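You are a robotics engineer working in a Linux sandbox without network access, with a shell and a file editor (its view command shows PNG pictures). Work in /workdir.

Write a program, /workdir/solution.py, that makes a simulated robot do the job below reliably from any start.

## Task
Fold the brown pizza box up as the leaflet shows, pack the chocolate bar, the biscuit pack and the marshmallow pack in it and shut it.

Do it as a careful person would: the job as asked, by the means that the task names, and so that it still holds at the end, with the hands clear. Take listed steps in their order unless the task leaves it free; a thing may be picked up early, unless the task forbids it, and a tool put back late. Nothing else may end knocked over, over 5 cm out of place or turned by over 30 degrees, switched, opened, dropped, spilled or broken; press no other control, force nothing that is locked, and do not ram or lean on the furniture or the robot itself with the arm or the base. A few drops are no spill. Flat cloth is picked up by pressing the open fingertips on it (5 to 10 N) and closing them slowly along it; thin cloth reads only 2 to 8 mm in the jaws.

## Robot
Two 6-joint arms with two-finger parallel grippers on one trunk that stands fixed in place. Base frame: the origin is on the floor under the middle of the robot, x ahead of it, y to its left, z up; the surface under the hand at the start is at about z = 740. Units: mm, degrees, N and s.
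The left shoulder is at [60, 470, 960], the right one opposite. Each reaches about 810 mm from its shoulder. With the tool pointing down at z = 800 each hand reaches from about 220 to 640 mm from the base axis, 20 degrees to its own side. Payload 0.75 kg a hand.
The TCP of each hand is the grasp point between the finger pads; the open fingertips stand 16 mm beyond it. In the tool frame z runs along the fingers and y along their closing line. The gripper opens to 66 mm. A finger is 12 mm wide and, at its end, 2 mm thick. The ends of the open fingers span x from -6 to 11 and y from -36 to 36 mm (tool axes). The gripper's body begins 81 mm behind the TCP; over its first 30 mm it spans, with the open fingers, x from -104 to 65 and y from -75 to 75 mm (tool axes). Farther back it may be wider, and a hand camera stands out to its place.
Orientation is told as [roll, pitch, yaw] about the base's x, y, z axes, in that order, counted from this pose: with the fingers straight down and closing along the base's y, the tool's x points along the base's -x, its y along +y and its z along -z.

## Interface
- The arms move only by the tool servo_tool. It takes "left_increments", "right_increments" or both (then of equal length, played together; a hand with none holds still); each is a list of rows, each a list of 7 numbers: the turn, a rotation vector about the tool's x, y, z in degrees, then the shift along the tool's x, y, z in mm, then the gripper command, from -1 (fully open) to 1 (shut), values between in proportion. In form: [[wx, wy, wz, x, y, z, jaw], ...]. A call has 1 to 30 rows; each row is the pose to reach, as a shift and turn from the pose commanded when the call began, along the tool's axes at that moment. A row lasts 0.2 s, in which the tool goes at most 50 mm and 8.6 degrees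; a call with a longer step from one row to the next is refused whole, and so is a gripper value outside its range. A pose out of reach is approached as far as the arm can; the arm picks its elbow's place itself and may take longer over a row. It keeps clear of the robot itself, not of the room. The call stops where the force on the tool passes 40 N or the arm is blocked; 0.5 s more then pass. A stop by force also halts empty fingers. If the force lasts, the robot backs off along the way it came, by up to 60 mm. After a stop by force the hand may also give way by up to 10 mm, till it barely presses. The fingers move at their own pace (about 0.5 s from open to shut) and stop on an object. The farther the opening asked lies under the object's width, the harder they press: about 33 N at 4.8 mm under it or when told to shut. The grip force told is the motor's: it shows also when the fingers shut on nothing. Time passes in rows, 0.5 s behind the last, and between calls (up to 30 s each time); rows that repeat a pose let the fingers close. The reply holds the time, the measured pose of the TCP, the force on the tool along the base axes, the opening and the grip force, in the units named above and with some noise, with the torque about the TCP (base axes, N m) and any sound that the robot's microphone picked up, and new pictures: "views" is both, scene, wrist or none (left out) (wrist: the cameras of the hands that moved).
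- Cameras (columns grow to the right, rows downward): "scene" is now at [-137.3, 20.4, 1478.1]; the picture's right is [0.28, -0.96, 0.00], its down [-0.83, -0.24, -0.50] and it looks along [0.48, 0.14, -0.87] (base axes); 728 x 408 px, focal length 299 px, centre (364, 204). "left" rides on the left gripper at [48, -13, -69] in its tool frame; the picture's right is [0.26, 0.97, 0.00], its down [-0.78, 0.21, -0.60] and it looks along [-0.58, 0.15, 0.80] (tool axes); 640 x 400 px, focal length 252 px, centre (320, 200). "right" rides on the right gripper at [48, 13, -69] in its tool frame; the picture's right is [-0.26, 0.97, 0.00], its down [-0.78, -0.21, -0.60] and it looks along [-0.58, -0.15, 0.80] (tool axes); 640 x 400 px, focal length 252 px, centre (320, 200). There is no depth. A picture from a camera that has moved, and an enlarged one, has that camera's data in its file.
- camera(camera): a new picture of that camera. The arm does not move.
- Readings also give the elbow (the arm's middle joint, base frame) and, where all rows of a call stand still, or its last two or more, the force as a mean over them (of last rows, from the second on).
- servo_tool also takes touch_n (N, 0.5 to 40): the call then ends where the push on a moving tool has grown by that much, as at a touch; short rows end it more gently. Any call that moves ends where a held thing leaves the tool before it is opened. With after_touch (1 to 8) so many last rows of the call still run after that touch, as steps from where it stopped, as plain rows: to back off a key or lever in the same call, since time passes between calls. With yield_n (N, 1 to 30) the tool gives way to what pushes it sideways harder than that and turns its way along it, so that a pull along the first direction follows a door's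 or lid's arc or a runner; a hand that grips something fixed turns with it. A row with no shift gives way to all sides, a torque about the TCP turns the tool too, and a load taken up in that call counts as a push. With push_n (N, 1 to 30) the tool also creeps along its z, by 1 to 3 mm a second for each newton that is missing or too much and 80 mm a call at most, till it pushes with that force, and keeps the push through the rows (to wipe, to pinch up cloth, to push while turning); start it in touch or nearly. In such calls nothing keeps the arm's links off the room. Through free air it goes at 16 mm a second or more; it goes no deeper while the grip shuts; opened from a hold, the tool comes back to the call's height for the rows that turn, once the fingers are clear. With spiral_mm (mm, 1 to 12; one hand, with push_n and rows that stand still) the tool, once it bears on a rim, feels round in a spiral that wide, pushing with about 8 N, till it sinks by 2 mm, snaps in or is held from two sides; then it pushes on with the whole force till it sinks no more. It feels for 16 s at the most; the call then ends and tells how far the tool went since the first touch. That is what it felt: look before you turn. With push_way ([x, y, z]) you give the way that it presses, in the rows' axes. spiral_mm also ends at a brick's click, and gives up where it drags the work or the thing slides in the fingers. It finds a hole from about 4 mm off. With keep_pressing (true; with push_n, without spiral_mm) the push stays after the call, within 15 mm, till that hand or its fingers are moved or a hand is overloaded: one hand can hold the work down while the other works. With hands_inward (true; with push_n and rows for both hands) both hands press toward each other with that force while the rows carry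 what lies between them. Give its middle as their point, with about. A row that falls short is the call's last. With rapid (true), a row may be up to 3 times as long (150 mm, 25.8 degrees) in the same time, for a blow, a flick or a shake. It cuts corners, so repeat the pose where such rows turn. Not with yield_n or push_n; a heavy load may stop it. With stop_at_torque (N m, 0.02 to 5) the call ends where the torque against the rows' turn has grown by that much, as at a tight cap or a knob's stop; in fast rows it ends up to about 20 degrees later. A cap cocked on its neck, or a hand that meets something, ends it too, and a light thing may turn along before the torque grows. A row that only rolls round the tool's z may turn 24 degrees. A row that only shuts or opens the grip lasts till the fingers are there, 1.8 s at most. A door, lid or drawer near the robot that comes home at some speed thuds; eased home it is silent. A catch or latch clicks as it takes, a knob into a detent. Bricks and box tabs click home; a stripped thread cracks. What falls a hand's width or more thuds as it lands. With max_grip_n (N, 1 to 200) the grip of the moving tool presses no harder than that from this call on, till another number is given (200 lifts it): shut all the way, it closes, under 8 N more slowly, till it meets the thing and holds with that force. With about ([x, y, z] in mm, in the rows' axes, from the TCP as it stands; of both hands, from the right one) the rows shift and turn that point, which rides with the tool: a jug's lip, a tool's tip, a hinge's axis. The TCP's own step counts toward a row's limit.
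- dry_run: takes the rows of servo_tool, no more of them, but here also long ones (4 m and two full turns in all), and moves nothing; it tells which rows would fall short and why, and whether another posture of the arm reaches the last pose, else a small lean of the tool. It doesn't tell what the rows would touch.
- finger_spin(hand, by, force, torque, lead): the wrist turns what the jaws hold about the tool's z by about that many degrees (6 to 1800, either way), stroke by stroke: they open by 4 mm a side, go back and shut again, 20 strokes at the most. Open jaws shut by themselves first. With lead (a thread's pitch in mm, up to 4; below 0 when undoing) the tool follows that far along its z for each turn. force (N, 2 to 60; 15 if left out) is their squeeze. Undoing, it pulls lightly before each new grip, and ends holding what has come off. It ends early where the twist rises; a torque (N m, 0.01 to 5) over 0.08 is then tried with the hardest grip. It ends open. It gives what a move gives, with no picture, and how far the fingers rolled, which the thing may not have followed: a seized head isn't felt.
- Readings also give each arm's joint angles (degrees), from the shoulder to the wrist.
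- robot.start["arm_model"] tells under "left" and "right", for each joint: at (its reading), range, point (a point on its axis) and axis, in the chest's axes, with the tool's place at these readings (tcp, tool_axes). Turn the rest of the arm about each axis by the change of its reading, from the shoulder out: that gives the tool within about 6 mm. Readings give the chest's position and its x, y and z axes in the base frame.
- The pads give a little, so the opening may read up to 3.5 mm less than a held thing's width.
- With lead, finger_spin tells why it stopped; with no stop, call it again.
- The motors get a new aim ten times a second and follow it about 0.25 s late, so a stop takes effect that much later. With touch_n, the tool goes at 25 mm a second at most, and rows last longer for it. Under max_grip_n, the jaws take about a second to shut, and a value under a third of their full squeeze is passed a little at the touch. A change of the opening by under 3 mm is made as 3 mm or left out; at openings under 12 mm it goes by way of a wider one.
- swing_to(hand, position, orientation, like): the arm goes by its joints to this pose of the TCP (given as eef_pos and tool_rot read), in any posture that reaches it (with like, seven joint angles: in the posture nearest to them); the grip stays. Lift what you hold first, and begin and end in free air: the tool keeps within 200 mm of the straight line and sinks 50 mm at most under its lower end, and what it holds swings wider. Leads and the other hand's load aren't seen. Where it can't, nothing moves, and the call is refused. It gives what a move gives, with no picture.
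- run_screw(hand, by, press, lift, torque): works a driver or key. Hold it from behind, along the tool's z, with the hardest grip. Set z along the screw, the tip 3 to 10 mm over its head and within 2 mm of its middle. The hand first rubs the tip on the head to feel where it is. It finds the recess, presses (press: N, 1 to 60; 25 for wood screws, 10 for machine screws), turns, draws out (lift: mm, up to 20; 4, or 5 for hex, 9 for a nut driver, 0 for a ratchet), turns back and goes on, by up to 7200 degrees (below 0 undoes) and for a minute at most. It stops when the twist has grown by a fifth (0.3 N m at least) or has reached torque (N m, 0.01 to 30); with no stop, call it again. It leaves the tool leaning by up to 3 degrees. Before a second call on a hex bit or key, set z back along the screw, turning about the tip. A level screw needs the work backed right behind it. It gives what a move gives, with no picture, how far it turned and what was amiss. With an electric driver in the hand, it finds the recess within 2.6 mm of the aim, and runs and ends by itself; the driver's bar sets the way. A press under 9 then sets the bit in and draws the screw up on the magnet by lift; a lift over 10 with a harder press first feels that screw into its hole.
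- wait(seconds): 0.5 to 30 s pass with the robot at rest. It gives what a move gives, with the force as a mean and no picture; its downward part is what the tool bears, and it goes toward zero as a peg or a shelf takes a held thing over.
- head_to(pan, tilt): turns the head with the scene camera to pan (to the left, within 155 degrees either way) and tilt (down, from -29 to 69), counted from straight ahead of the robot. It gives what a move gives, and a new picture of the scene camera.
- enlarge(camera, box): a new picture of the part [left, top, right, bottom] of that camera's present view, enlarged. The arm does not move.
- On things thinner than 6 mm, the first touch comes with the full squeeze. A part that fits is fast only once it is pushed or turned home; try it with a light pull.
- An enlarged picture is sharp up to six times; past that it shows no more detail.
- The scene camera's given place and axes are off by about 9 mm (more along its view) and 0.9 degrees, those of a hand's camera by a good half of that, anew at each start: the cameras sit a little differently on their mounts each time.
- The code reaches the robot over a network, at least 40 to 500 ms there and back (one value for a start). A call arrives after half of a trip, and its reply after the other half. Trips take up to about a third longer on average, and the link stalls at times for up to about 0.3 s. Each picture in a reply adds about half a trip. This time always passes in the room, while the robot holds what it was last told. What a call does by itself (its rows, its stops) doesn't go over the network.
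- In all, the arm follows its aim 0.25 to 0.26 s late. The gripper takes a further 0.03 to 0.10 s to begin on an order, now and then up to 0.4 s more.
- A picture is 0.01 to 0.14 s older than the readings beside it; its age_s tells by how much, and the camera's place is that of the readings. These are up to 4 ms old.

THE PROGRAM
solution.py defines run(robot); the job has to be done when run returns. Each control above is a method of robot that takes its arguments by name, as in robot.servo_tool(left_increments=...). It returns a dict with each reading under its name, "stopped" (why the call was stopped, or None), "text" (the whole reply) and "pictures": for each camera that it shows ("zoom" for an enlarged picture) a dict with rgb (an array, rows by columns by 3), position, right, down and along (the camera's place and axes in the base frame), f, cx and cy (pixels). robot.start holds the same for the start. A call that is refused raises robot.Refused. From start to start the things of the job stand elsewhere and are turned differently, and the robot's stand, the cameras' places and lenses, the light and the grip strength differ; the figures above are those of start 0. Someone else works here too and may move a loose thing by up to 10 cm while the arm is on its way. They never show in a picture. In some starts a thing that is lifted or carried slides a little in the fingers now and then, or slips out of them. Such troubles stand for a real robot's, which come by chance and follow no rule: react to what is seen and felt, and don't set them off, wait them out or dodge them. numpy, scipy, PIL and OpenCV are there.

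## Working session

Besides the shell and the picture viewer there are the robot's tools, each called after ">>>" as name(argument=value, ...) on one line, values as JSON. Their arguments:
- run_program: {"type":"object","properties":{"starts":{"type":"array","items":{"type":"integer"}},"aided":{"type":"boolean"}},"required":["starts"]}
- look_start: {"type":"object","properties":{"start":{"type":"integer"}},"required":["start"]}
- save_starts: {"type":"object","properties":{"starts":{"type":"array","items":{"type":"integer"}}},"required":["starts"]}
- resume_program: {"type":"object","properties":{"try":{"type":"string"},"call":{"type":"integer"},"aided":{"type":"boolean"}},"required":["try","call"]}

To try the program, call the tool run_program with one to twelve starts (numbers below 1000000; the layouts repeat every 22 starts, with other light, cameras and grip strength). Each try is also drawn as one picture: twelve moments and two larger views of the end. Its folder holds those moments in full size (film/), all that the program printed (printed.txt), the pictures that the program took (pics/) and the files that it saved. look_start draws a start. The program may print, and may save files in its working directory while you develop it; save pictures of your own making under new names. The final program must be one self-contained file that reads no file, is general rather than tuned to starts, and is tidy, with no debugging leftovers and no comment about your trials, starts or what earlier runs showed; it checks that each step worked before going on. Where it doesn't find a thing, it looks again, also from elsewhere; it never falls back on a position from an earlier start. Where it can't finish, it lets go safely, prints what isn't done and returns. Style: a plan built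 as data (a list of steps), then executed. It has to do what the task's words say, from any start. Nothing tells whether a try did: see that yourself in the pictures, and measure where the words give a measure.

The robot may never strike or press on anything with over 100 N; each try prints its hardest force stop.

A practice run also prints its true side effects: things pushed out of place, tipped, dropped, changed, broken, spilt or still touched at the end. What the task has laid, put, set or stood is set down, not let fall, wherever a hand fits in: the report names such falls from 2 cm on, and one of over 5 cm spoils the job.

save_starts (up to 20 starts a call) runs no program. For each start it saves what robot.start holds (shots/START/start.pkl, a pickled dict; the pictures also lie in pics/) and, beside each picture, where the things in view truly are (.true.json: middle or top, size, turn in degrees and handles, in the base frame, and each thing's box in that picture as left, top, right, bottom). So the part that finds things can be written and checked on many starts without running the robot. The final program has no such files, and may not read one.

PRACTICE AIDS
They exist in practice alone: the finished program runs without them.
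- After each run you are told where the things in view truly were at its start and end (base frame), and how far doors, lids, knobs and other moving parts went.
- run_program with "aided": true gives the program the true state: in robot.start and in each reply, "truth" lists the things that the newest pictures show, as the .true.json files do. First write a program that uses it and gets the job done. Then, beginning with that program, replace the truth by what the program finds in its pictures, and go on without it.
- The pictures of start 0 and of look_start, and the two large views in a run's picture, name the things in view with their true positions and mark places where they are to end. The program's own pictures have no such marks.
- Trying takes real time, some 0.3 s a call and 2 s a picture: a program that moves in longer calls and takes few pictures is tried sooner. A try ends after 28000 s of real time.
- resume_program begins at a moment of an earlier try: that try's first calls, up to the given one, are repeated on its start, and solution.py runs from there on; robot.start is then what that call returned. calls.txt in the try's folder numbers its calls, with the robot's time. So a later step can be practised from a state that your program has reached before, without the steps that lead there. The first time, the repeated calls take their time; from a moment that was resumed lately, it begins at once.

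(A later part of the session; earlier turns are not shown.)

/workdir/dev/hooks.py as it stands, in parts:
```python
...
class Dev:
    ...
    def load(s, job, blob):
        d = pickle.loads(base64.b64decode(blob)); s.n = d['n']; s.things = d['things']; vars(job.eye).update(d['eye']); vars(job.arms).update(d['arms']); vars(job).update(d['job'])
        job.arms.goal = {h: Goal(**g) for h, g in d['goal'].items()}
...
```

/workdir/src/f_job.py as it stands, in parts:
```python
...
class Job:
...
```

```bash
cd /workdir && cat src/f_job.py
```

```text
# ---------------------------------------------------------------------------------------- the handwork

HOME = {'left': np.array([300., 380, 1000]), 'right': np.array([300., -400, 1050])}
OTHER = {'left': 'right', 'right': 'left'}
REST = np.zeros(3)
MOST_ROLL = 40.                                         # how far a pinching tool rolls from upright
STATION = np.array([408., -55, 181])                    # where both arms reach all of the box: x, y, yaw
GRASP = 11.                                             # how deep a panel is pinched


def strain(hand, p, R):
    """How awkward a pose is for an arm: under 1 where it is well within reach."""
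    q = joints_of(hand, p, R)
    reach = np.linalg.norm(p - HAND * R[:, 2] - SHOULDER[hand])
    body = GRIPPER[hand] @ R.T + p
    plate = np.minimum(PLATE[0] - body[:, 0], PLATE[1] - body[:, 2]).max()
    return max((reach - 520) / 65, (q[1] + 40) / 27, (abs(q[3]) - 90) / 60, (abs(q[5]) - 100) / 65, (abs(q[4] - 70) - 25) / 28,
               1.5 + plate / 20, 1.5 + (TABLE - body[:, 2].min()) / 20)


def kept(angle):
    """The angle that a crease springs back to from a fold."""
    return max(0., .62 * (angle - 15))


def apart(points, hand, goal):
    """How far some points keep from the body of a gripper."""
    points = (points - goal.p) @ goal.R
    return min(np.maximum(part[0] - points, points - part[-1]).max(1).min() for part in BLOCKS[hand])


def body(hand, goal):
    return SKIN[hand] @ goal.R.T + goal.p


def low_corner(R):
    """The place on a fingertip's edge that comes down first, along the tool's x."""
    return 2.5 - 8.5 * np.clip(8 * R[2, 0], -1, 1)


def standoff(R, finger, normal, depth):
    """How far the low corner of a pad is from an upright panel that this finger touches, reaching so deep."""
    corners = np.array([[x + flare * h - low_corner(R), finger * thick * (2 + .4 * h), -h]
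                        for x, flare in ((-6, -.3), (11, .3)) for thick in (0, 1) for h in (0, -depth / R[2, 2])])
    return -(corners @ R.T @ normal).min()


class Crease:
    """A level crease in the box frame: a point of it, the way its flat panel lies, and the panel's length."""

    def __init__(self, name, point, out, length):
        self.name, self.point, self.out, self.length = name, np.array([*point, CARD / 2]), out, length
        self.axis = np.cross(out, Z)

    def turned(self, angle):
        return turn(self.axis * angle)

    def spot(self, angle, radius, outside=0.):
        """A point that turns with the panel, that far from the crease and that far off its middle plane."""
        return self.point + self.turned(angle) @ (radius * self.out - outside * Z)


class Job:
    def __init__(self, robot):
        self.eye = Eye()
        self.arms = Arms(robot, self.eye)
        self.overview = None

    # ----- poses in the box frame

    def at(self, point, R, finger=0., width=None, push=None, free=False):
        """The goal that puts a fingertip at a point; finger is its place along the closing line."""
        origin, B = self.eye.box()
        return Goal(origin + B @ (point - R @ [low_corner(R), finger, TIP_Z]), B @ R, width,
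                    None if push is None else B @ push, free)

    def home(self, hand):
        toward = unit((HOME[hand] - SHOULDER[hand]) * [1, 1, 0])
        return Goal(HOME[hand], frame(-Z, np.cross(Z, toward)), None, REST, free=True)

    def lifted(self, hand, height):
        goal = self.arms.goal[hand]
        return Goal(goal.p + Z * max(0, TABLE + height - goal.p[2]), push=REST)

    def relaxed(self, hand, opening):
        """The goal at which a hand stops pressing and opens by so much, without moving."""
        return Goal(*self.arms.pose(hand), min(OPEN, self.arms.width(hand) + opening), REST)

    # ----- looking

    def take_in(self, camera, picture, search=None, **options):
        if DEV.fake: return np.zeros(200, int)  # DEV
        DEV.keep(self, camera, picture, dict(options, search=search))  # DEV
        view = View(camera, picture, self.arms.reply)
        if search:
            self.eye.search(view, *search)
        matched = self.eye.update(view, **options)
        DEV.draw(self)  # DEV
        return matched

    def look(self, hand, **options):
        return self.take_in(hand, self.arms.call('camera', camera=hand)['pictures'][hand], **options)

    def look_from_head(self, **options):
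        """An enlarged picture of the box from the scene camera."""
        (origin, B), view = self.eye.box(), self.overview
        points = place(panel_frames(self.eye.x[Eye.ANGLES]), EDGE_PANEL, EDGE_POINT) @ B.T + origin
        uv = view.project(self.eye.camera(view), points)
        half = ((np.ptp(uv, axis=0) / 2 + 10) / view.size).max() * view.size
        middle = np.clip((uv.min(0) + uv.max(0)) / 2, half, view.size - half)
        reply = self.arms.call('enlarge', camera='scene', box=[int(v) for v in np.r_[middle - half, middle + half]])
        return self.take_in('scene', reply['pictures']['zoom'], **options)

    # ----- steps

    def survey(self):
        self.arms.move({hand: [self.lifted(hand, 260), self.home(hand), Goal(width=OPEN)] for hand in HANDS})
        reply = self.arms.call('head_to', pan=0, tilt=55)
        self.overview = View('scene', reply['pictures']['scene'], reply)
        if DEV.fake: return self.eye.forget(Eye.BOX, DEV.fake, [1, 1, 1])  # DEV
        self.eye.find_blank(self.overview)
        self.eye.update(self.overview, (8, 4, 3))
        self.look_from_head()

    def calibrate(self):
        """Each hand looks at the flat blank in several postures, which tells where it truly is."""
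        origin, B = self.eye.box()
        for veer, lean, roll, height in ((0, 30, 0, 130), (40, 35, -30, 110), (-40, 35, 30, 110), (0, 25, 70, 90), (0, 25, -70, 90)):
            paths = {}
            for hand, spot in (('left', -130 * Y), ('right', 190 * Y)):
                spot = origin + B @ spot
                toward = turn(Z * veer) @ unit((spot - SHOULDER[hand]) * [1, 1, 0])
                R = turn(np.cross(toward, Z) * lean) @ frame(-Z, np.cross(Z, toward)) @ turn(Z * roll)
                sight = R @ [-.3, 0, 1]
                paths[hand] = [Goal(spot + sight * height / sight[2] * [.5, .5, 1], R, OPEN, free=True), Goal()]
            reply = self.arms.move(paths, views='wrist')
            for hand in HANDS:
                matched = self.take_in(hand, reply['pictures'][hand], reaches=(36, 24, 14, 8, 4, 3) if not veer and not roll else (14, 8, 4, 3))
                DEV.log(hand, len(matched), self.eye.x[Eye.ERROR[hand]])  # DEV
        self.arms.move({hand: [self.lifted(hand, 200), self.home(hand)] for hand in HANDS})

    # ----- holding and pinching

    def tool(self, lean, toward, closing):
        """Tool axes (box frame): fingers leaning from straight down toward a level direction."""
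        return frame(turn(np.cross(toward, Z) * lean) @ -Z, closing)

    def cost(self, hand, goals):
        """Under 1 if all these goals are within reach and clear of everything."""
        return max(max(strain(hand, goal.p, goal.R), 1.5 - self.room(hand, goal) / 16, .5) for goal in goals)

    def room(self, hand, goal):
        """How far the body of the gripper keeps from the card and from the other gripper."""
        (origin, B), other = self.eye.box(), self.arms.goal[OTHER[hand]]
        card = place(panel_frames(self.eye.x[Eye.ANGLES]), EDGE_PANEL, EDGE_POINT) @ B.T + origin
        return min(apart(card, hand, goal), apart(body(OTHER[hand], other), hand, goal) - 15,
                   apart(body(hand, goal), OTHER[hand], other) - 15)

    def go_over(self, hand, goal, height=150, **options):
        """Brings a hand through free air to a goal, and trims it there."""
        last = self.arms.goal[hand]
        if np.linalg.norm((goal.p - last.p)[:2]) < 15 and np.linalg.norm(turn_of(goal.R @ last.R.T)) < 10:
            height = 0
        above = Goal(goal.p + Z * max(0, TABLE + height - goal.p[2]), goal.R, goal.width, REST, free=True)
        routes = [[self.lifted(hand, height), Goal(above.p + back * unit(HOME[hand] - above.p), goal.R, goal.width, REST, free=True), above]
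                  for back in (0, 80, 160)]
        route = max(routes, key=lambda route: min(8, *[self.room(hand, row) for row in self.arms.rows(hand, route, 30, 12)[1:]]))
        self.arms.move({hand: route + [goal, Goal()]}, **options)
        self.arms.trim(hand)

    def bear_down(self, hand, goal, force, start=2):
        """Sets a hand down and makes it press with that force."""
        near = [Goal(goal.p + start * Z, goal.R, goal.width, REST)] if start else []
        self.arms.move({hand: near + [Goal(goal.p, goal.R, goal.width, -force * Z), Goal(), Goal()]}, speed=6)
        self.press(hand, force)

    def press(self, hand, force):
        for _ in range(4):
            lack = force - self.arms.force(hand)[2]
            if abs(lack) < 2.5 or DEV.fake: break  # DEV
            if abs(lack) < 2.5:
                break
            self.arms.move({hand: [Goal(push=self.arms.goal[hand].push - np.clip(1.3 * lack, -8, 9) * Z), Goal(), Goal()]})

    def hold(self, hand, point, toward, force=20.):
        """Presses the box on the table with both open fingertips."""
        tools = [self.tool(lean, toward, s * np.cross(Z, toward)) for lean in (15, 22, 30, 38, 45) for s in (1, -1)]
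        R = min(tools, key=lambda R: self.cost(hand, [self.at(point, R)])
                + (GRIPPER[hand] @ R.T @ toward).max() / 100 + (1 + R[2, 2]))
        DEV.log('hold', R[:, 2], R[:, 0], self.room(hand, self.at(point, R)))  # DEV
        self.go_over(hand, self.at(point + 15 * Z, R, width=OPEN))
        self.bear_down(hand, self.at(point, R), force)
        DEV.hand(self, hand, 'hold')  # DEV

    def clear(self, *hands, height=170):
        self.arms.move({hand: [Goal(push=REST), self.lifted(hand, height), self.home(hand)] for hand in hands})

    def recheck(self, *names):
        """Follows the box, and the creases named, in a picture from the head."""
        self.eye.loosen(8, 2)
        self.look_from_head(search=(names, 24), reaches=(24, 14, 8, 4, 3))

    def drag(self, station):
        """Slides the box to a place on the table, with two fingertips pressed on its floor."""
        arms, hand, point = self.arms, 'right', np.array([0, 30, CARD])
        for _ in range(4):
            now = self.eye.x[Eye.BOX].copy()
            way = np.r_[station[:2] - now[:2], wrap(station[2] - now[2])]
            if np.linalg.norm(way[:2]) < 9 and abs(way[2]) < 3:
                return

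            def along(goal, u):
                origin, T = self.eye.box()[0], turn(Z * way[2] * u)
                return Goal(origin + u * np.r_[way[:2], 0] + T @ (goal.p - origin), T @ goal.R)
            tools = [self.tool(lean, -Y, turn(Z * a) @ X) for lean in (0, 10, 20) for a in (0, 180)]
            R = min(tools, key=lambda R: 1 + R[2, 2] + self.cost(hand, [along(self.at(point, R), u) for u in (0, 1)]))
            self.go_over(hand, self.at(point + 15 * Z, R, width=OPEN))
            self.bear_down(hand, self.at(point, R), 10)
            DEV.hand(self, hand, 'drag')  # DEV
            start, (p, _) = arms.goal[hand], arms.pose(hand)
            if not arms.attempt({hand: [along(start, u) for u in (.25, .5, .75, 1)] + [Goal(), Goal()]}, speed=7, spin=2):
                DEV.log('drag stopped')  # DEV
            DEV.log('dragged', way, arms.pose(hand)[0] - along(Goal(p, start.R), 1).p, arms.force(hand))  # DEV
            moved = arms.pose(hand)[0] - along(Goal(p, start.R), 1).p
            arms.move({hand: [self.relaxed(hand, 0), Goal(), self.lifted(hand, 60)]})
            self.eye.forget(Eye.BOX, now + way + np.r_[moved[:2], 0], [3, 3, 2])
            self.clear(hand)
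            self.recheck()
            DEV.state(self, 'dragged')  # DEV
        raise Failed('the box could not be brought within reach')

    def outer(self, crease, base, point, roll, width, command=None, push=None):
        """The goal that puts the finger on the outer side of a crease at a point, the tool rolled about it."""
        return self.at(point, crease.turned(roll) @ base, np.sign(base[:, 1] @ crease.out) * width / 2, command, push)

    def inner(self, crease, base, point, roll, width, command=None, push=None):
        return self.outer(crease, base, point, roll, -width, command, push)

    def glance(self, hand, *names):
        """Follows the box, and the creases named, in the picture that the last move brought from this hand."""
        self.eye.loosen(7, 1.5)
        return self.take_in(hand, self.arms.reply['pictures'][hand], search=(names, 15), reaches=(30, 16, 8, 4, 3))

    def seat(self, hand, crease, base, pin):
        """Sets the open fingers down astride a flat panel, the inner one pinning the card and the outer one
        just clear of the table; gives the roll at which that is so."""
        arms, roll, idle = self.arms, -3.3, self.arms.torque(hand)
        self.bear_down(hand, self.inner(crease, base, pin, roll, OPEN), 20)
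        while roll < 2:
            B = self.eye.box()[1]
            closing = B.T @ arms.pose(hand)[1][:, 1]
            drop = -OPEN * closing[2] * np.sign(closing @ crease.out)
            if drop < 2.6 and (idle - arms.torque(hand)) @ B @ crease.axis > .02 * max(8, arms.force(hand)[2]):
                break
            roll += max(.5, drop - 3)
            arms.move({hand: [self.inner(crease, base, pin, roll, OPEN), Goal()]})
        self.press(hand, 21)
        return roll

    def pry(self, hand, crease, base, until, inset=9.5):
        """Bends a flat panel up with one hand: one fingertip pins the card, the other lifts the panel's edge.

        Strokes follow one another till the panel stays at that angle, which is returned.
        """
        arms, angles = self.arms, np.arange(0., 100)
        pin = crease.point - inset * crease.out + CARD / 2 * Z
        edge = (crease.length - 1.5j) * np.exp(1j * np.radians(angles)) + inset - 1.5j

        def in_jaws(roll):
            """For each angle of the panel: the opening at its edge, and how far up the finger that lies."""
            local = edge * np.exp(-1j * np.radians(roll))
            return local.real, local.imag

        def goal(roll, width, command=None, push=None):
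            return self.inner(crease, base, pin, roll, width, command, push)

        self.go_over(hand, self.inner(crease, base, pin + 20 * Z, 0, OPEN, OPEN), views='wrist')
        for _ in range(8):
            self.glance(hand, crease.name)
            rest = max(0, self.eye.angle(crease.name))
            DEV.hand(self, hand, f'rest {rest:.0f}', crease.name)  # DEV
            if rest >= until:
                return rest
            if rest < 6:
                roll = self.seat(hand, crease, base, pin)
            else:
                roll = 0.
                self.bear_down(hand, goal(roll, OPEN), 21)
            width, height = [np.interp(rest, angles, v) for v in in_jaws(roll)]
< truncated lines 290-298 >
...     path.append(goal(roll, np.interp(angle, angles, widths) - 2, width - 16, push * np.interp(roll, (3, 30), (1, .7)) * Z))
            arms.attempt({hand: path + [Goal()]})
            DEV.look(self, hand)  # DEV
            DEV.hand(self, hand, f'rolled {angle}', crease.name)  # DEV
            self.eye.expect(crease.name, max(rest, kept(.92 * angle)), 8)
            arms.move({hand: [self.relaxed(hand, 4), Goal(), self.inner(crease, base, pin + 22 * Z, roll, arms.width(hand) + 4),
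                              self.inner(crease, base, pin + 22 * Z, roll - 8, OPEN, OPEN), self.inner(crease, base, pin + 20 * Z, 0, OPEN), Goal()]},
                      spin=5, views='wrist')
        raise Failed(f'the {crease.name} could not be lifted')

    def pinch(self, hand, crease, base, rest):
        """Closes the jaws on a panel that stands open at an angle, rising with its edge as it comes upright."""
        first, path = crease.length * np.sin(np.radians(rest)) - min(5, rest / 5), []
        for angle in np.linspace(rest, 90, 12):
            overlap = np.interp(angle, (55, 88), (first, GRASP))
            width = overlap / np.tan(np.radians(angle)) + CARD / np.sin(np.radians(angle))
            tip = crease.spot(angle, crease.length, CARD / 2) - overlap * Z
            path.append(self.outer(crease, base, tip, 0, width, width - 3 if width > 9 else 0, REST))
        self.arms.move({hand: [Goal(path[0].p, path[0].R), Goal()] + path + [Goal(), Goal()]}, speed=8, max_grip_n=200, views='wrist')
        DEV.hand(self, hand, 'pinched', crease.name)  # DEV
        if not .8 < self.arms.width(hand) < 9:
            raise Failed(f'the {crease.name} is not between the fingers')

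    def bend(self, hand, crease, base, start, end, **options):
        """Turns a pinched panel about its crease; far over, the tool stops rolling and the panel tilts in the jaws."""
        path = []
        for angle in np.linspace(start, end, int(abs(end - start) / 5) + 2):
            roll = min(angle - 90, MOST_ROLL)
            tilt = np.radians(angle - 90 - roll)
            width = GRASP * np.sin(tilt) + CARD * np.cos(tilt)
            push = np.interp(angle, (90, 130, 160), (5, 9, 24) if end > start else (3, 4, 8))
            path.append(self.outer(crease, base, crease.spot(angle, crease.length - GRASP, CARD / 2), roll, width, push=-push * Z))
        self.arms.move({hand: path + [Goal(), Goal()]}, **options)
        DEV.look(self, hand)  # DEV
        DEV.hand(self, hand, f'bent {end}', crease.name)  # DEV

    def press_fold(self, hand, crease, base, fold):
        """Presses a panel that lies far over until the height of the outer fingertip shows that angle, and holds it."""
        arms, finger = self.arms, np.sign(base[:, 1] @ crease.out)
        for _ in range(6):
            (p, R), B = arms.pose(hand), self.eye.box()[1]
            tip = p + R @ [low_corner(B.T @ R), finger * arms.width(hand) / 2, TIP_Z]
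            excess = tip[2] - TABLE - crease.spot(fold, crease.length - GRASP, CARD / 2)[2]
            DEV.look(self, hand)  # DEV
            DEV.hand(self, hand, f'excess {excess:.1f}', crease.name)  # DEV
            if excess < .7 or arms.force(hand)[2] > 30:
                break
            arms.move({hand: [Goal(push=arms.goal[hand].push - min(5, 1.5 * excess + 1) * Z), Goal(), Goal()]})
        arms.move({hand: [Goal(push=.88 * arms.goal[hand].push)] + [Goal()] * 26})

    def choose_base(self, hand, crease, poses):
        """The lean of the tool along a crease that is best for some poses: (point, roll about the crease)."""
        along = np.cross(Z, crease.out)
        tools = [self.tool(lean, along, s * crease.out) for lean in range(-45, 46, 5) for s in (1, -1)]
        return min(tools, key=lambda R: .3 * (1 + R[2, 2]) + self.cost(
            hand, [self.at(point, crease.turned(roll) @ R) for point, roll in poses]))

    def stand(self, hand, crease, fold, rest):
        """Lifts a flat panel, and folds it so far past upright that it stays upright."""
        base = self.choose_base(hand, crease, [(crease.spot(roll, 25), roll) for roll in (0, 20, 29, 38)] + [(crease.spot(fold, 35), MOST_ROLL)])
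        DEV.log('base', base[:, 2], base[:, 0])  # DEV
        self.pinch(hand, crease, base, self.pry(hand, crease, base, 19))
        self.bend(hand, crease, base, 90, 130)
        self.bend(hand, crease, base, 130, fold, max_grip_n=9)
        self.press_fold(hand, crease, base, fold)
        DEV.look(self, hand)  # DEV
        DEV.hand(self, hand, 'held', crease.name)  # DEV
        self.bend(hand, crease, base, fold, 125)
        self.bend(hand, crease, base, 125, rest, max_grip_n=200)
        self.arms.move({hand: [Goal(push=REST), Goal(width=30), Goal(width=OPEN), Goal(), self.lifted(hand, 110)]})
        self.eye.expect(crease.name, 95, 6)
        self.clear(hand)
        self.recheck(crease.name)

    def stand_side(self, name, sign):
        self.stand('right', Crease(name, (91.5 * sign, 35), sign * X, 51.5), 162, 90)

    def steady(self, hand, crease, toward, angle, depth=24., force=10.):
        """Pinches an upright panel and holds it at an angle, pressing it on the table; gives the goal for any angle."""
        point = crease.spot(angle, crease.length - depth)
        tools = [crease.turned(angle - 90) @ self.tool(lean, toward, s * crease.out) for lean in (22, 30, 38, 45) for s in (1, -1)]
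        R = min(tools, key=lambda R: self.cost(hand, [self.at(point, R)]) + (GRIPPER[hand] @ R.T @ toward).max() / 100 + 1 + R[2, 2])
        self.go_over(hand, self.at(point + (depth + 20) * Z, R, width=OPEN), height=120, views='wrist')
        self.glance(hand)
        self.arms.move({hand: [self.at(point, R, width=30), Goal(), Goal(width=16), Goal(width=0), Goal(), Goal(), Goal(push=-force * Z), Goal()]},
                       speed=12, max_grip_n=200)
        DEV.hand(self, hand, 'steady', crease.name)  # DEV
        if not .8 < self.arms.width(hand) < 6:
            raise Failed(f'the {crease.name} is not between the fingers')
        self.eye.expect(crease.name, angle, 2)
        return lambda other: self.at(crease.spot(other, crease.length - depth), crease.turned(other - angle) @ R)

    def let_go(self, hand, height=110):
        self.arms.move({hand: [self.relaxed(hand, 0), Goal(width=26), Goal(), Goal(self.arms.pose(hand)[0] + 45 * Z), self.lifted(hand, height)]})

    def fold_ear(self, sign, end):
        """One hand holds a side wall leaning out a little, so that its ear swings clear of the floor. A finger of
        the other sweeps the ear round, and the jaws squeeze it toward the wall."""
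        hand, side = 'right' if end > 0 else 'left', 'right' if sign > 0 else 'left'
        name, wall = f'{side} {"back" if end > 0 else "front"} ear', Crease(side + ' side', (91.5 * sign, -28 * end), sign * X, 51.5)
        held = self.steady(OTHER[hand], wall, end * Y, 86)

        def sweeping(R, angle, lift=0.):
            outer, E = np.sign(sign * R[0, 1]), turn(Z * sign * end * angle)
            normal = sign * E @ X
            point = [93.5 * sign, 93.2 * end, 32 + lift] + 40 * end * E @ Y + (CARD / 2 + standoff(R, -outer, normal, 19)) * normal
            width = np.clip(95.5 - sign * point[0] + np.interp(angle, (124, 142), (12, 0)), 14, OPEN)
            return self.at(point, R, -outer * width / 2, width)
        first, last = self.eye.angle(name) - 18, 154
        tools = [self.tool(lean, -end * Y, s * X) for lean in (15, 20, 25, 30, 35, 40) for s in (1, -1)]
        R = min(tools, key=lambda R: 1 + R[2, 2] + self.cost(hand, [sweeping(R, angle) for angle in (first, 40, 100, last)]))
        above = sweeping(R, 0, 45)
        self.go_over(hand, Goal(above.p, above.R, OPEN), height=110, views='wrist')
        self.glance(hand)
        first = self.eye.angle(name) - 18
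        self.arms.move({hand: [sweeping(R, first, 40), sweeping(R, first), Goal()]})
        self.arms.move({hand: [sweeping(R, angle) for angle in np.linspace(first, 124, 20)] + [Goal()]}, speed=9)
        DEV.look(self, hand)  # DEV
        DEV.hand(self, hand, 'half', name, side + ' side')  # DEV
        self.arms.move({hand: [sweeping(R, angle) for angle in np.linspace(130, last, 5)] + [Goal()] * 10}, speed=6)
        DEV.look(self, hand)  # DEV
        DEV.hand(self, hand, 'full', name, side + ' side')  # DEV
        self.arms.move({hand: [sweeping(R, angle) for angle in np.linspace(146, 66, 9)] + [sweeping(R, 66, 70)]}, speed=10)
        self.arms.move({OTHER[hand]: [held(91.5), Goal()]})
        self.let_go(OTHER[hand])
        DEV.look(self, hand)  # DEV
        DEV.hand(self, hand, 'left', name, side + ' side')  # DEV
        self.eye.expect(name, 87, 6)
        self.eye.expect(wall.name, 91, 2)

    def fold_ears(self, end):
        for sign in (1, -1):
            self.fold_ear(sign, end)
        self.clear(*HANDS)
        self.recheck()

    def raise_front(self):
        """Lifts the front wall upright by the edge of the inner wall that hangs on it."""
        hand, crease = 'left', Crease('inner', (0, -154.2), -Y, 48.1)
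        self.hold('right', np.array([0, 125, CARD]), -Y)
        base = self.choose_base(hand, crease, [(crease.spot(0, 25), 0), (crease.spot(38, 25), 38), (np.array([0, -80, 90]), 15)])
        self.pinch(hand, crease, base, self.pry(hand, crease, base, 19, inset=11))
        radius = crease.length - GRASP

        def carried(front, over):
            point = on_panel('inner', (0, -154.2 - radius, CARD / 2), {'front': front, 'inner': over})
            return self.at(point, crease.turned(min(15, front + over - 90)) @ base, push=-2 * Z)
        self.arms.move({hand: [carried(*pose) for pose in np.linspace((0, 90), (55, 50), 8)]
                        + [carried(*pose) for pose in np.linspace((55, 50), (92, 25), 8)] + [Goal()] * 14}, views='wrist')
        DEV.hand(self, hand, 'up', 'front', 'rim', 'inner', 'right front ear', 'right side')  # DEV
        self.arms.move({hand: [carried(*pose) for pose in np.linspace((92, 25), (58, 32), 6)]
                        + [Goal(push=REST), Goal(width=30), Goal(width=48), Goal(), self.lifted(hand, 150)]}, views='wrist')
        DEV.hand(self, hand, 'left', 'front', 'rim', 'inner', 'right front ear', 'right side')  # DEV
        for name, angle in (('front', 50), ('rim', 0), ('inner', 32)):
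            self.eye.expect(name, angle, 8)

    def roll_inner(self):
        """One fingertip takes the inner wall over and down while the other backs the front wall."""
        hand, crease, base = 'left', Crease('inner', (0, -96.6), -Y, 51.3), self.tool(13, -X, -Y)

        def pushing(front, over, outside=0., squeeze=0.):
            rim = np.interp(over, (60, 130, 180), (0, 10, 60))
            point = on_panel('inner', (-55, -193, -outside), {'front': front, 'rim': rim, 'inner': over - rim})
            lean = min(35, .8 * (180 - over))
            width = 52 if over < 90 else min(52, (point[1] + 98.1 + np.interp(over, (90, 130), (4, 0))) / np.cos(np.radians(lean)))
            return self.inner(crease, base, point, -lean, width, max(0, width - squeeze), -np.interp(over, (60, 120, 150, 175), (0, 8, 6, 3)) * Z)
        front, over = self.eye.angle('front'), self.eye.angle('rim') + self.eye.angle('inner')
        self.go_over(hand, pushing(front, over, 22), height=150)
        names = 'front', 'rim', 'inner', 'right front ear', 'right side', 'left front ear', 'left side'  # DEV
        path = np.r_[np.linspace((front, over), (90, 45), 8), np.linspace((90, 45), (90, 130), 12)]
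        self.arms.move({hand: [pushing(*pose) for pose in path] + [Goal()]}, speed=8)
        DEV.hand(self, hand, 'over', *names)  # DEV
        self.arms.move({hand: [pushing(90, over, 0, np.interp(over, (130, 165, 180), (0, 4, 10))) for over in np.linspace(130, 180, 14)] + [Goal(), Goal(), Goal()]}, speed=6, views='wrist')
        DEV.hand(self, hand, 'shut', *names)  # DEV
        self.lock_tabs()

    def lock_tabs(self):
        """Presses on the rim and eases the squeeze on the walls, till the tabs are heard to click."""
        arms, top, R = self.arms, np.array([65, -91.5, 56.]), self.tool(38, -X, X)
        self.go_over('right', self.at(top + 20 * Z, R, width=0), height=110)
        self.bear_down('right', self.at(top, R), 20)
        for force in (25, 29, 32, 34):
            self.press('right', force)
            arms.move({'left': [Goal(width=0)] + [Goal()] * 4 + [Goal(width=12.5)] + [Goal()] * 5})
            DEV.hand(self, 'right', 'top', 'front', 'rim', 'inner')  # DEV
            if 'click' in arms.reply['text']:
                break
        arms.move({'right': [self.relaxed('right', 0), self.lifted('right', 110)]})
        arms.move({'left': [self.relaxed('left', 0), Goal(width=OPEN), Goal(), Goal(), self.lifted('left', 110)]})
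        self.clear(*HANDS)
        for name in ('front', 'rim', 'inner', 'right side', 'left side', 'right front ear', 'left front ear'):
            self.eye.expect(name, 90, 1)
        self.recheck()

    def raise_back(self):
        """Lifts the lid by its flap and draws it taut, which stands the back wall up; then lays it out again."""
        arms, hand, crease = self.arms, 'right', Crease('flap', (0, 331), Y, 41.7)
        self.hold('left', np.array([0, 25, CARD]), Y, 24)
        base = self.choose_base(hand, crease, [(crease.spot(0, 25), 0), (crease.spot(38, 25), 38), (crease.spot(55, 30), -35),
                                               (np.array([0, 40, 260]), 0)])
        self.pinch(hand, crease, base, self.pry(hand, crease, base, 19))

        def carried(back, lid, flap, pull):
            point = on_panel('flap', (0, 331 + crease.length - GRASP, CARD / 2), dict(back=back, lid=lid, flap=flap))
            return self.at(point, crease.turned(back + lid + flap - 90) @ base, push=pull * crease.turned(back + lid) @ Y)

        def arc(*poses):
            return [carried(*pose) for a, b in zip(poses, poses[1:]) for pose in np.linspace(a, b, 7)[1:]]
        upright, flat = (91, 14, -10, 11), (0, 0, 55, 9)
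        arms.move({hand: arc((0, 0, 60, 0), (40, 6, 40, 5), upright) + [Goal()] * 3}, speed=22)
        DEV.look(self, hand); DEV.hand(self, hand, 'up', 'back', 'lid', 'flap')  # DEV
        arms.move({hand: arc(upright, (45, 0, 35, 2), flat)}, speed=22)
        arms.move({hand: [Goal(push=arms.goal[hand].push - 5 * Z)] + [Goal()] * 29})
        DEV.look(self, hand); DEV.hand(self, hand, 'down', 'back', 'lid', 'flap'); DEV.hand(self, 'left')  # DEV
        arms.move({hand: [self.relaxed(hand, 0), Goal(width=40), Goal(), Goal(), self.lifted(hand, 110)]})
        self.clear(*HANDS)
        self.eye.expect('back', 5, 6)
        self.eye.expect('lid', -6, 6)
        self.eye.expect('flap', 30, 10)
        self.recheck('back', 'lid', 'flap')

    def stand_flap(self):
        self.stand('right', Crease('flap', (0, 331), Y, 41.7), 166, 108)

    def stand_wing(self, name, sign):
        self.stand('right', Crease(name, (87.3 * sign, 272), sign * X, 43.2), 166, 104)
```

```bash
cd /workdir && sed -n 236,262p src/f_job.py; echo ------; cat dev/x7.py; echo ------; cat dev/hooks.py; echo ------; cat build.py; echo -----; cat dev/fake2.py; cat L; cat dev/m.py; cat dev/off.py
```

```text
    def inner(self, crease, base, point, roll, width, command=None, push=None):
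        return self.outer(crease, base, point, roll, -width, command, push)

    def glance(self, hand, *names):
        """Follows the box, and the creases named, in the picture that the last move brought from this hand."""
        self.eye.loosen(7, 1.5)
        return self.take_in(hand, self.arms.reply['pictures'][hand], search=(names, 15), reaches=(30, 16, 8, 4, 3))

    def seat(self, hand, crease, base, pin):
        """Sets the open fingers down astride a flat panel, the inner one pinning the card and the outer one
        just clear of the table; gives the roll at which that is so."""
        arms, roll, idle = self.arms, -3.3, self.arms.torque(hand)
        self.bear_down(hand, self.inner(crease, base, pin, roll, OPEN), 20)
        while roll < 2:
            B = self.eye.box()[1]
            closing = B.T @ arms.pose(hand)[1][:, 1]
            drop = -OPEN * closing[2] * np.sign(closing @ crease.out)
            if drop < 2.6 and (idle - arms.torque(hand)) @ B @ crease.axis > .02 * max(8, arms.force(hand)[2]):
                break
            roll += max(.5, drop - 3)
            arms.move({hand: [self.inner(crease, base, pin, roll, OPEN), Goal()]})
        self.press(hand, 21)
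        return roll

    def pry(self, hand, crease, base, until, inset=9.5):
        """Bends a flat panel up with one hand: one fingertip pins the card, the other lifts the panel's edge.

------
PLAN = [('fix', None, ()), ('front', Job.raise_front, ()), ('inner', Job.roll_inner, ()), ('back', Job.raise_back, ()), ('near wing', Job.stand_wing, ('right wing', 1)), ('far wing', Job.stand_wing, ('left wing', -1))]
------
import pickle, traceback, base64
np.set_printoptions(precision=1, suppress=True, linewidth=220)
SHORT = {'front wall': 'front', 'wall top': 'rim', 'inner wall': 'inner', 'back wall': 'back', 'right lid wing': 'right wing', 'left lid wing': 'left wing', 'lid flap': 'flap', 'front flap': 'flap', 'tuck flap': 'flap'}
def abbr(k): return ''.join(w[0] for w in k.split()) if ' ' in k else k
class Dev:
    def __init__(s): s.n = 0; s.things = {}; s.f = open('log.txt', 'w'); s.fake = s.torque = False; s.reply = None
    def called(s, r):
        s.n += 1; t = r.get('truth')
        for x in (t['things'] if isinstance(t, dict) else t) if t else []:
            k = x['name'].replace('brown pizza box ', ''); s.things[SHORT.get(k, k)] = x
        heard = [l for l in r.get('text', '').split('\n') if 'sound' in l.lower() or 'heard' in l.lower()]
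        if heard: s.log('   HEARD', heard)
        if r.get('stopped'): s.log('   STOP', r['stopped'][:120])
    def log(s, *a): print(s.n, *a, file=s.f); s.f.flush()
    def true(s, k): return s.things['brown pizza box']['tilt'] if k == 'floor' and s.things else s.things[k]['now'] if k in s.things else np.nan
    def state(s, job, tag=''):
        e = job.eye; b = s.things.get('brown pizza box')
        s.log(tag, 'box', e.x[e.BOX], round(getattr(e, 'share', 0), 2), *([b['centre'], b['yaw'] % 360, b['tilt']] if b else []), ' '.join(f'{abbr(k)} {e.angle(k):.0f}~{e.doubt(k):.0f}/{s.true(k):.0f}' for k in NAMES if (abs(e.angle(k)) > 1 or abs(s.true(k)) > 1) and not abs(e.angle(k) - 90) + abs(s.true(k) - 90) < 3))
    def hand(s, job, h, tag='', *panels):
        o, B = job.eye.box(); p, R = job.arms.pose(h); w = job.arms.width(h); g = job.arms.goal[h]
        s.log(tag, h[0], *[np.int32(np.round(B.T @ (p + R @ [low_corner(B.T @ R), k * w / 2, TIP_Z] - o))) for k in (-1, 1)], 'F', np.int32(B.T @ job.arms.force(h)), *(['T', np.int32(100 * B.T @ job.arms.torque(h))] if s.torque else []), 'w', w, 'g', job.arms.reply[h + '_grasp_force'], *[f'{abbr(k)} {s.true(k):.1f}' for k in panels]); s.save(job, f's{s.n:03d}')
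    def keep(s, job, camera, picture, options):
        pic = dict(picture, rgb=cv2.imencode('.png', np.asarray(picture['rgb']))[1])
        pickle.dump(dict(camera=camera, picture=pic, reply={k: v for k, v in job.arms.reply.items() if k not in ('pictures', 'truth')}, options=options, things=s.things,
                         eye={a: b for a, b in vars(job.eye).items() if a != 'last'}), open(f'v{s.n:03d}_{camera}.pkl', 'wb'))
    def look(s, job, h): job.arms.call('camera', camera=h)
    def draw(s, job):
        if s.fake: return
        view, x, goal, miss = job.eye.last; im = np.uint8(255 * (view.rgb / 255.) ** .7).copy(); pose, fr = job.eye.scene(view, x); im[view.hidden[::2, ::2] > 0, 2] |= 64
        for i, P in OUTLINES:
            Q = np.c_[P, np.full(len(P), 1.5)] @ fr[0][i].T + fr[1][i]
            if ((Q - pose[0]) @ pose[1][:, 2] > 10).all(): cv2.polylines(im, [np.int32(view.project(pose, Q) * 4)], True, (255, 0, 255), 1, cv2.LINE_AA, 2)
        for u, m in zip(goal, miss): cv2.circle(im, tuple(np.int32(u + .5).tolist()), 1, (255, 255, 0) if abs(m) < 1.5 else (255, 0, 0), -1)
        cv2.imwrite(f'fit{s.n:03d}_{view.camera}.jpg', im[:, :, ::-1])
    def save(s, job, k):
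        if s.fake: return
        d = dict(n=s.n, things=s.things, eye={a: b for a, b in vars(job.eye).items() if a != 'last'}, goal={h: vars(g) for h, g in job.arms.goal.items()}, arms={a: getattr(job.arms, a) for a in ('sent', 'q', 'way')},
                 job={a: b for a, b in vars(job).items() if a not in ('eye', 'arms') and not isinstance(b, View)})
        pickle.dump(d, open(f'ck{k:02d}.pkl' if isinstance(k, int) else k + '.pkl', 'wb'))
    def load(s, job, blob):
        d = pickle.loads(base64.b64decode(blob)); s.n = d['n']; s.things = d['things']; vars(job.eye).update(d['eye']); vars(job.arms).update(d['arms']); vars(job).update(d['job'])
        job.arms.goal = {h: Goal(**g) for h, g in d['goal'].items()}
DEV = Dev()
AID = False
------
"""python3 build.py EXPERIMENT.py [RUNDIR K]   |   python3 build.py final"""
import sys,glob,base64,pickle,re,py_compile
parts=[open(f).read() for f in sorted(glob.glob('/workdir/src/[a-f]_*.py'))]
if sys.argv[1]=='final':
    t=''.join(parts)+open('/workdir/src/g_plan.py').read()
    t=''.join(l for l in t.splitlines(True) if not l.rstrip().endswith('# DEV'))
else:
    res=None
    if len(sys.argv)>2:
        d=glob.glob(f'/workdir/runs/{sys.argv[2]}*')[0]; k=-1 if sys.argv[3][0]=='s' else int(sys.argv[3]); raw=open(f'{d}/ck{k:02d}.pkl' if k>=0 else f'{d}/{sys.argv[3]}.pkl','rb').read()
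        D=pickle.loads(raw); D['n']=int(sys.argv[4]) if len(sys.argv)>4 else D['n']; res=(k,base64.b64encode(pickle.dumps(D)).decode()); print('resume',d.split('/')[-1],'call',D['n'])
    t=''.join(parts)+'\n'+open('/workdir/dev/hooks.py').read()+f'RESUME = {res!r}\n'+open(sys.argv[1]).read()+'\n'+open('/workdir/dev/run.py').read()
open('/workdir/solution.py','w').write(t); py_compile.compile('/workdir/solution.py',doraise=True)
-----
"""kinematics-only stand-in: python3 dev/fake2.py START..  (reach, step size, clearance, python errors of solution.py)"""
import sys,os,pickle,json,numpy as np
os.chdir('/workdir/tmp'); sys.path.insert(0,'/workdir/dev'); import body
from scipy.spatial.transform import Rotation as Rot
from scipy.spatial import cKDTree
class Fake:
    class Refused(Exception): pass
    def __init__(s,n,G):
        s.G=G; s.start=pickle.load(open(f'/workdir/shots/{n}/start.pkl','rb')); d={}
        for c in ['scene','left','right']:
            for x in json.load(open(f'/workdir/shots/{n}/pics/000_{c}.true.json'))['things']: d[x['name']]=x
        s.things=d; b=d['brown pizza box']; s.fake_box=[*b['centre'][:2],b['yaw']%360]
        s.st=dict(s.start,left_grasp_force=10,right_grasp_force=10); s.n=0; s.w={'left':66,'right':66}; s.P={h:G['read_pose'](s.st,h) for h in s.w}; s.rows=0; s.pics=0; s.msgs=[]
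    def resume(s,job):
        for h in s.w: s.P[h]=job.arms.sent[h]=(job.arms.goal[h].p,job.arms.goal[h].R); s.w[h]=job.arms.goal[h].width
        job.eye.x[:30]=0
    def chk(s,h,p,R):
        G=s.G; q=G['joints_of'](h,p,R); D=np.linalg.norm(p-199.8*R[:,2]-G['SHOULDER'][h]); bad=[]
        if D>600: bad.append(f'far{D:.0f}')
        if q[4]<8 or q[4]>125: bad.append('pitch')
        if q[1]+78.8>69.5: bad.append('sh')
        if abs(q[3])>170 or abs(q[5])>172: bad.append(f'roll{q[3]:.0f},{q[4]:.0f},{q[5]:.0f}')
        p0,R0=s.P[h]
        if np.linalg.norm(p-p0)>49.5 or np.linalg.norm(G['turn_of'](R@R0.T))>8.55: bad.append('STEP')
        o=G['OTHER'][h]; A=body.cloud(h,p,R,s.w[h])
        if np.linalg.norm(p-s.P[o][0])<400:
            d=body.clearance(A,body.cloud(o,*s.P[o],s.w[o]))
            if d<15: bad.append(f'hands{d:.0f}'); os.environ.get('V') and print(s.n,h,round(d),p.round(),R[:,0].round(1),s.P[o][0].round(),s.P[o][1][:,0].round(1))
        if A[0][:,2].min()<745: bad.append(f'table{A[0][:,2].min():.0f}')
        Q=np.vstack(A)
        if ((Q[:,0]<178)&(Q[:,2]<895)).any(): bad.append('plate')
        s.P[h]=(p,R); s.st[h+'_eef_pos']=list(p); s.st[h+'_tool_rot']=list(Rot.from_matrix(R@G['DOWN']).as_euler('xyz',degrees=True)); s.st[h+'_grip_width']=s.w[h]
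        return f'{s.n}{h[0]}:{",".join(bad)}' if bad else None
    def out(s):
        r=dict(s.st); r['pictures']=dict(s.start['pictures']); r['pictures']['zoom']=r['pictures']['scene']; return r
    def servo_tool(s,**k):
        s.n+=1; P=dict(s.P); ms={}; s.pics+=bool(k.get('views'))
        n=len(k.get('left_increments') or k['right_increments']); s.rows+=n
        for i in range(n):
            for h in ('left','right'):
                if h+'_increments' in k:
                    r=k[h+'_increments'][i]; p,R=P[h]; s.w[h]=max(2,33*(1-r[6])); m=s.chk(h,p+R@r[3:6],R@Rot.from_rotvec(np.radians(r[:3])).as_matrix())
                    if m: ms.setdefault(h,[]).append(m)
        for m in ms.values(): s.msgs.append(m[len(m)//2])
        return s.out()
    def __getattr__(s,name):
        def f(**k): s.n+=1; s.pics+=1; return s.out()
        return f
for n in (sys.argv[1:] if sys.argv[1]!='all' else range(22)):
    G={'__name__':'x'}; exec(compile(open('/workdir/solution.py').read(),'solution.py','exec'),G)
    f=Fake(int(n),G); G['run'](f); print('start',n,'calls',f.n,'pics',f.pics,'s',f.rows//5,' '.join(f.msgs[:14]),len(f.msgs) or '')
#!/bin/bash
cat /workdir/runs/$1*/log.txt | sed 's/dR \[[^]]*\]//; s/  */ /g; s/\[ /[/g' | cut -c1-${2:-190}
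"""m.py RUN COLS SCALE glob.. (globs relative to the run folder; RUN = number or number_start)"""
import sys,glob
from PIL import Image, ImageDraw
d=glob.glob(f'/workdir/runs/{sys.argv[1]}*')[0]; cols=int(sys.argv[2]); sc=float(sys.argv[3]); fs=[]
for p in sys.argv[4:]: fs+=sorted(f for f in glob.glob(f'{d}/{p}*')+glob.glob(f'{d}/*/{p}*') if f[-4:] in('.png','.jpg'))
W,H=int(640*sc),int(400*sc); im=Image.new('RGB',(W*cols,H*((len(fs)+cols-1)//cols)))
for k,f in enumerate(fs):
    i=Image.open(f).convert('RGB')
    if f.endswith('png'): i=i.point(lambda v:int(255*(v/255)**.7))
    s=min(W/i.width,H/i.height); i=i.resize((int(i.width*s),int(i.height*s)),Image.LANCZOS); ImageDraw.Draw(i).text((3,3),f.split('/')[-1][:-4],fill=(255,255,0)); im.paste(i,((k%cols)*W,(k//cols)*H))
im.save('/workdir/tmp/a.png')
"""offline vision: from off import *"""
import glob,pickle,json,sys,os,numpy as np,cv2
G={}
def reload():
    t=''.join(open(f).read() for f in sorted(glob.glob('/workdir/src/[a-f]_*.py')))+open('/workdir/dev/hooks.py').read().replace("open('log.txt', 'w')","open('/dev/null', 'w')")
    exec(compile(t,'src','exec'),G); globals().update({k:v for k,v in G.items() if not k.startswith('__')})
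reload()
def load(path):
    d=pickle.load(open(path,'rb')); d['picture']['rgb']=cv2.imdecode(d['picture']['rgb'],-1)
    e=Eye(); vars(e).update(d['eye']); return d,e,View(d['camera'],d['picture'],d['reply'])
def views(run): return sorted(glob.glob(f'/workdir/runs/{run}*/v[0-9]*.pkl'))
def overlay(e):
    view,x,goal,miss=e.last; im=np.uint8(255*(view.rgb/255.)**.7).copy(); pose,fr=e.scene(view,x); im[view.hidden[::2,::2]>0,2]|=64
    for i,P in OUTLINES:
        Q=np.c_[P,np.full(len(P),1.5)]@fr[0][i].T+fr[1][i]
        if ((Q-pose[0])@pose[1][:,2]>10).all(): cv2.polylines(im,[np.int32(view.project(pose,Q)*4)],True,(255,0,255),1,cv2.LINE_AA,2)
    for u,m in zip(goal,miss): cv2.circle(im,tuple(np.int32(u+.5).tolist()),1,(255,255,0) if abs(m)<1.5 else (255,0,0),-1)
    return im
def sheet(ims,cols,scale=1,path='/workdir/tmp/a.png'):
    h,w=max(i.shape[0] for i in ims),max(i.shape[1] for i in ims); S=np.zeros((h*-(-len(ims)//cols),w*cols,3),np.uint8)
    for k,i in enumerate(ims): S[k//cols*h:k//cols*h+i.shape[0],k%cols*w:k%cols*w+i.shape[1]]=i
    cv2.imwrite(path,cv2.resize(S,None,fx=scale,fy=scale,interpolation=cv2.INTER_AREA)[:,:,::-1])
```

```bash
cd /workdir && ls runs | tail -20; ls shots/14 shots/14/pics; nproc; cat dev/sub.py
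```

```text
039_start14
040_start14
041_start14
042_start14
043_start14
044_start14
045_start14
046_start14
047_start14
048_start14
049_start14
050_start14
051_start14
052_start14
053_start14
054_start14
055_start14
056_start14
057_start14
058_start14
shots/14:
pics
start.pkl

shots/14/pics:
000_left.json
000_left.png
000_left.true.json
000_right.json
000_right.png
000_right.true.json
000_scene.json
000_scene.png
000_scene.true.json
2
def sub(f,a,b,n=1):
    f=f if '/' in f else __import__('glob').glob(f'/workdir/src/{f}_*.py')[0]
    t=open(f).read(); assert t.count(a)>=1,(f,a); open(f,'w').write(t.replace(a,b) if n==0 else t.replace(a,b,n))
def cut(f,a,b,new):
    """replace from the start of a up to (not including) b"""
    f=f if '/' in f else __import__('glob').glob(f'/workdir/src/{f}_*.py')[0]
    t=open(f).read(); i=t.index(a); j=t.index(b,i+1) if b else len(t); open(f,'w').write(t[:i]+new+t[j:])
```

```bash
cd /workdir && sed -n 262,305p src/f_job.py; cat dev/run.py; cat shots/14/pics/000_scene.true.json | python3 -c "
import json,sys
d=json.load(sys.stdin)
for k,v in d.items():
    if k!='things': print(k,v)
for t in d['things']: print({k:v for k,v in t.items() if k not in ('box','box_px')})" | cut -c1-420
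```

```text
        Strokes follow one another till the panel stays at that angle, which is returned.
        """
        arms, angles = self.arms, np.arange(0., 100)
        pin = crease.point - inset * crease.out + CARD / 2 * Z
        edge = (crease.length - 1.5j) * np.exp(1j * np.radians(angles)) + inset - 1.5j

        def in_jaws(roll):
            """For each angle of the panel: the opening at its edge, and how far up the finger that lies."""
            local = edge * np.exp(-1j * np.radians(roll))
            return local.real, local.imag

        def goal(roll, width, command=None, push=None):
            return self.inner(crease, base, pin, roll, width, command, push)

        self.go_over(hand, self.inner(crease, base, pin + 20 * Z, 0, OPEN, OPEN), views='wrist')
        for _ in range(8):
            self.glance(hand, crease.name)
            rest = max(0, self.eye.angle(crease.name))
            DEV.hand(self, hand, f'rest {rest:.0f}', crease.name)  # DEV
            if rest >= until:
                return rest
            if rest < 6:
                roll = self.seat(hand, crease, base, pin)
            else:
                roll = 0.
                self.bear_down(hand, goal(roll, OPEN), 21)
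            width, height = [np.interp(rest, angles, v) for v in in_jaws(roll)]
            DEV.hand(self, hand, f'seat {roll:.1f} {arms.goal[hand].push[2]:.0f}', crease.name)  # DEV
            arms.move({hand: [goal(roll, width - 2, width - 12), Goal(), Goal(), Goal()]}, max_grip_n=11 if rest < 6 else 13)
            DEV.hand(self, hand, f'closed {width:.1f}', crease.name)  # DEV
            path, push = [], arms.goal[hand].push[2]
            while roll < 37:
                roll += 1.1 if rest < 6 and roll < 20 else 2.2
                widths, heights = in_jaws(roll)
                angle = angles[abs(heights - height).argmin()]
                path.append(goal(roll, np.interp(angle, angles, widths) - 2, width - 16, push * np.interp(roll, (3, 30), (1, .7)) * Z))
            arms.attempt({hand: path + [Goal()]})
            DEV.look(self, hand)  # DEV
            DEV.hand(self, hand, f'rolled {angle}', crease.name)  # DEV
            self.eye.expect(crease.name, max(rest, kept(.92 * angle)), 8)
            arms.move({hand: [self.relaxed(hand, 4), Goal(), self.inner(crease, base, pin + 22 * Z, roll, arms.width(hand) + 4),
                              self.inner(crease, base, pin + 22 * Z, roll - 8, OPEN, OPEN), self.inner(crease, base, pin + 20 * Z, 0, OPEN), Goal()]},
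                      spin=5, views='wrist')
def run(robot):
    DEV.fake = robot.fake_box if type(robot).__name__ == 'Fake' else False; DEV.n = -1; DEV.called(robot.start)
    job = Job(robot); first = 0
    if RESUME:
        first = RESUME[0] + 1; DEV.load(job, RESUME[1]); DEV.fake and type(robot).resume(robot, job); job.overview = View('scene', job.arms.call('camera', camera='scene')['pictures']['scene'], job.arms.reply)
    try:
        for k, (what, step, args) in list(enumerate(PLAN))[first:]:
            DEV.log('==', k, what); step(job, *args); DEV.state(job, f'ck{k}'); DEV.save(job, k)
    except Exception:
        e = traceback.format_exc(); DEV.log(' '.join(re.findall(r'line \d+, in \w+', e)), e.strip().split('\n')[-1][:200]); print('EXC', e.strip().split('\n')[-1][:80]); [DEV.hand(job, h, 'exc') for h in HANDS]
time_s 0.0
{'name': 'brown pizza box', 'centre': [388.0, -53.0, 741.0], 'size': [183.0, 193.0, 3.0], 'yaw': -176.0, 'tilt': 0, 'foot_top_z': [740.0, 743.0]}
{'name': 'chocolate bar', 'centre': [351.0, 333.0, 748.0], 'size': [125.0, 40.0, 17.0], 'yaw': -100.0, 'tilt': 0, 'foot_top_z': [740.0, 757.0]}
{'name': 'brown pizza box inside', 'top': [388.0, -54.0, 743.0], 'size': [156.0, 156.0], 'yaw': -176.0}
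{'name': 'biscuit pack', 'centre': [461.0, 275.0, 751.0], 'size': [125.0, 42.0, 22.0], 'yaw': -115.0, 'tilt': 0, 'foot_top_z': [740.0, 762.0]}
{'name': 'marshmallow pack', 'centre': [577.0, 292.0, 751.0], 'size': [125.0, 44.0, 22.0], 'yaw': 71.0, 'tilt': 0, 'foot_top_z': [740.0, 762.0]}
{'name': 'brown pizza box right side', 'centre': [271.0, -61.0, 741.0], 'moves': 'turns', 'axis': [-0.08, 1.0, 0.0], 'pivot': [297.0, -59.0, 741.0], 'now': 0.0, 'shut_open': [90.0, 0.0]}
{'name': 'brown pizza box right back ear', 'centre': [280.0, -183.0, 741.0], 'handles': [[286.0, -204.0, 741.0]], 'moves': 'turns', 'axis': [-1.0, -0.08, 0.0], 'pivot': [277.0, -154.0, 741.0], 'now': 0.0, 'shut_open': [90.0, 0.0]}
{'name': 'brown pizza box right front ear', 'centre': [262.0, 61.0, 741.0], 'handles': [[264.0, 84.0, 741.0]], 'moves': 'turns', 'axis': [1.0, 0.08, 0.0], 'pivot': [263.0, 32.0, 741.0], 'now': -0.0, 'shut_open': [90.0, 0.0]}
{'name': 'brown pizza box front wall', 'centre': [379.0, 69.0, 741.0], 'moves': 'turns', 'axis': [1.0, 0.08, 0.0], 'pivot': [381.0, 44.0, 741.0], 'now': -0.0, 'shut_open': [90.0, 0.0]}
{'name': 'brown pizza box back wall', 'centre': [397.0, -174.0, 741.0], 'moves': 'turns', 'axis': [-1.0, -0.08, 0.0], 'pivot': [395.0, -149.0, 741.0], 'now': -0.0, 'shut_open': [90.0, 0.0]}
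{'name': 'brown pizza box wall top', 'centre': [376.0, 98.0, 741.0], 'moves': 'turns', 'axis': [1.0, 0.08, 0.0], 'pivot': [377.0, 95.0, 741.0], 'now': -0.0, 'shut_open': [90.0, 0.0]}
{'name': 'brown pizza box inner wall', 'centre': [374.0, 127.0, 741.0], 'handles': [[373.0, 144.0, 741.0]], 'moves': 'turns', 'axis': [1.0, 0.08, 0.0], 'pivot': [376.0, 101.0, 741.0], 'now': 0.0, 'shut_open': [90.0, 0.0]}
{'name': 'brown pizza box left side', 'centre': [505.0, -44.0, 741.0], 'moves': 'turns', 'axis': [0.08, -1.0, 0.0], 'pivot': [479.0, -46.0, 741.0], 'now': 0.0, 'shut_open': [90.0, 0.0]}
{'name': 'brown pizza box right lid wing', 'centre': [299.0, -303.0, 741.0], 'handles': [[285.0, -315.0, 741.0]], 'moves': 'turns', 'axis': [-0.08, 1.0, 0.0], 'pivot': [319.0, -298.0, 741.0], 'now': 0.0, 'shut_open': [90.0, 0.0]}
{'name': 'brown pizza box left back ear', 'centre': [514.0, -165.0, 741.0], 'handles': [[505.0, -188.0, 741.0]], 'moves': 'turns', 'axis': [-1.0, -0.08, 0.0], 'pivot': [512.0, -137.0, 741.0], 'now': 0.0, 'shut_open': [90.0, 0.0]}
{'name': 'brown pizza box left front ear', 'centre': [495.0, 78.0, 741.0], 'handles': [[483.0, 100.0, 741.0]], 'moves': 'turns', 'axis': [1.0, 0.08, 0.0], 'pivot': [498.0, 49.0, 741.0], 'now': -0.0, 'shut_open': [90.0, 0.0]}
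```

```bash
cd /workdir && cat > dev/x7.py <<'E'
PLAN = [('fix', None, ()), ('front', Job.raise_front, ()), ('inner', Job.roll_inner, ()), ('back', Job.raise_back, ()), ('flap', Job.stand_flap, ()), ('near wing', Job.stand_wing, ('right wing', 1)), ('far wing', Job.stand_wing, ('left wing', -1))]
E
python3 build.py dev/x7.py 057 2 && python3 dev/fake2.py 14; tail -5 tmp/log.txt | cut -c1-200
```

```text
resume 057_start14 call 236
start 14 calls 124 pics 45 s 186 102r:roll-76,12,-174 107r:roll-75,12,-175 109r:roll-77,13,-174 3
351 excess -2.2 r [-52 272   7] [-54 272   9] F [0 0 0] w 2 g 10 lw 0.4
353 held r [-52 272   7] [-54 272   9] F [0 0 0] w 2 g 10 lw 0.4
355 bent 125 r [-68 272  27] [-70 272  28] F [0 0 0] w 2 g 10 lw 0.4
357 bent 104 r [-79 272  33] [-80 272  33] F [0 0 0] w 2 g 10 lw 0.4
360 ck6 box [398.7 -57.6 180. ] 0.89 [397.0, -53.0, 742.0] 180.0 0 inner 88~0/88 back 5~6/-0 lid -6~6/0 flap 95~6/0 rbe 84~0/84 rw 95~6/0 lbe 87~0/87 lw 95~6/0
```

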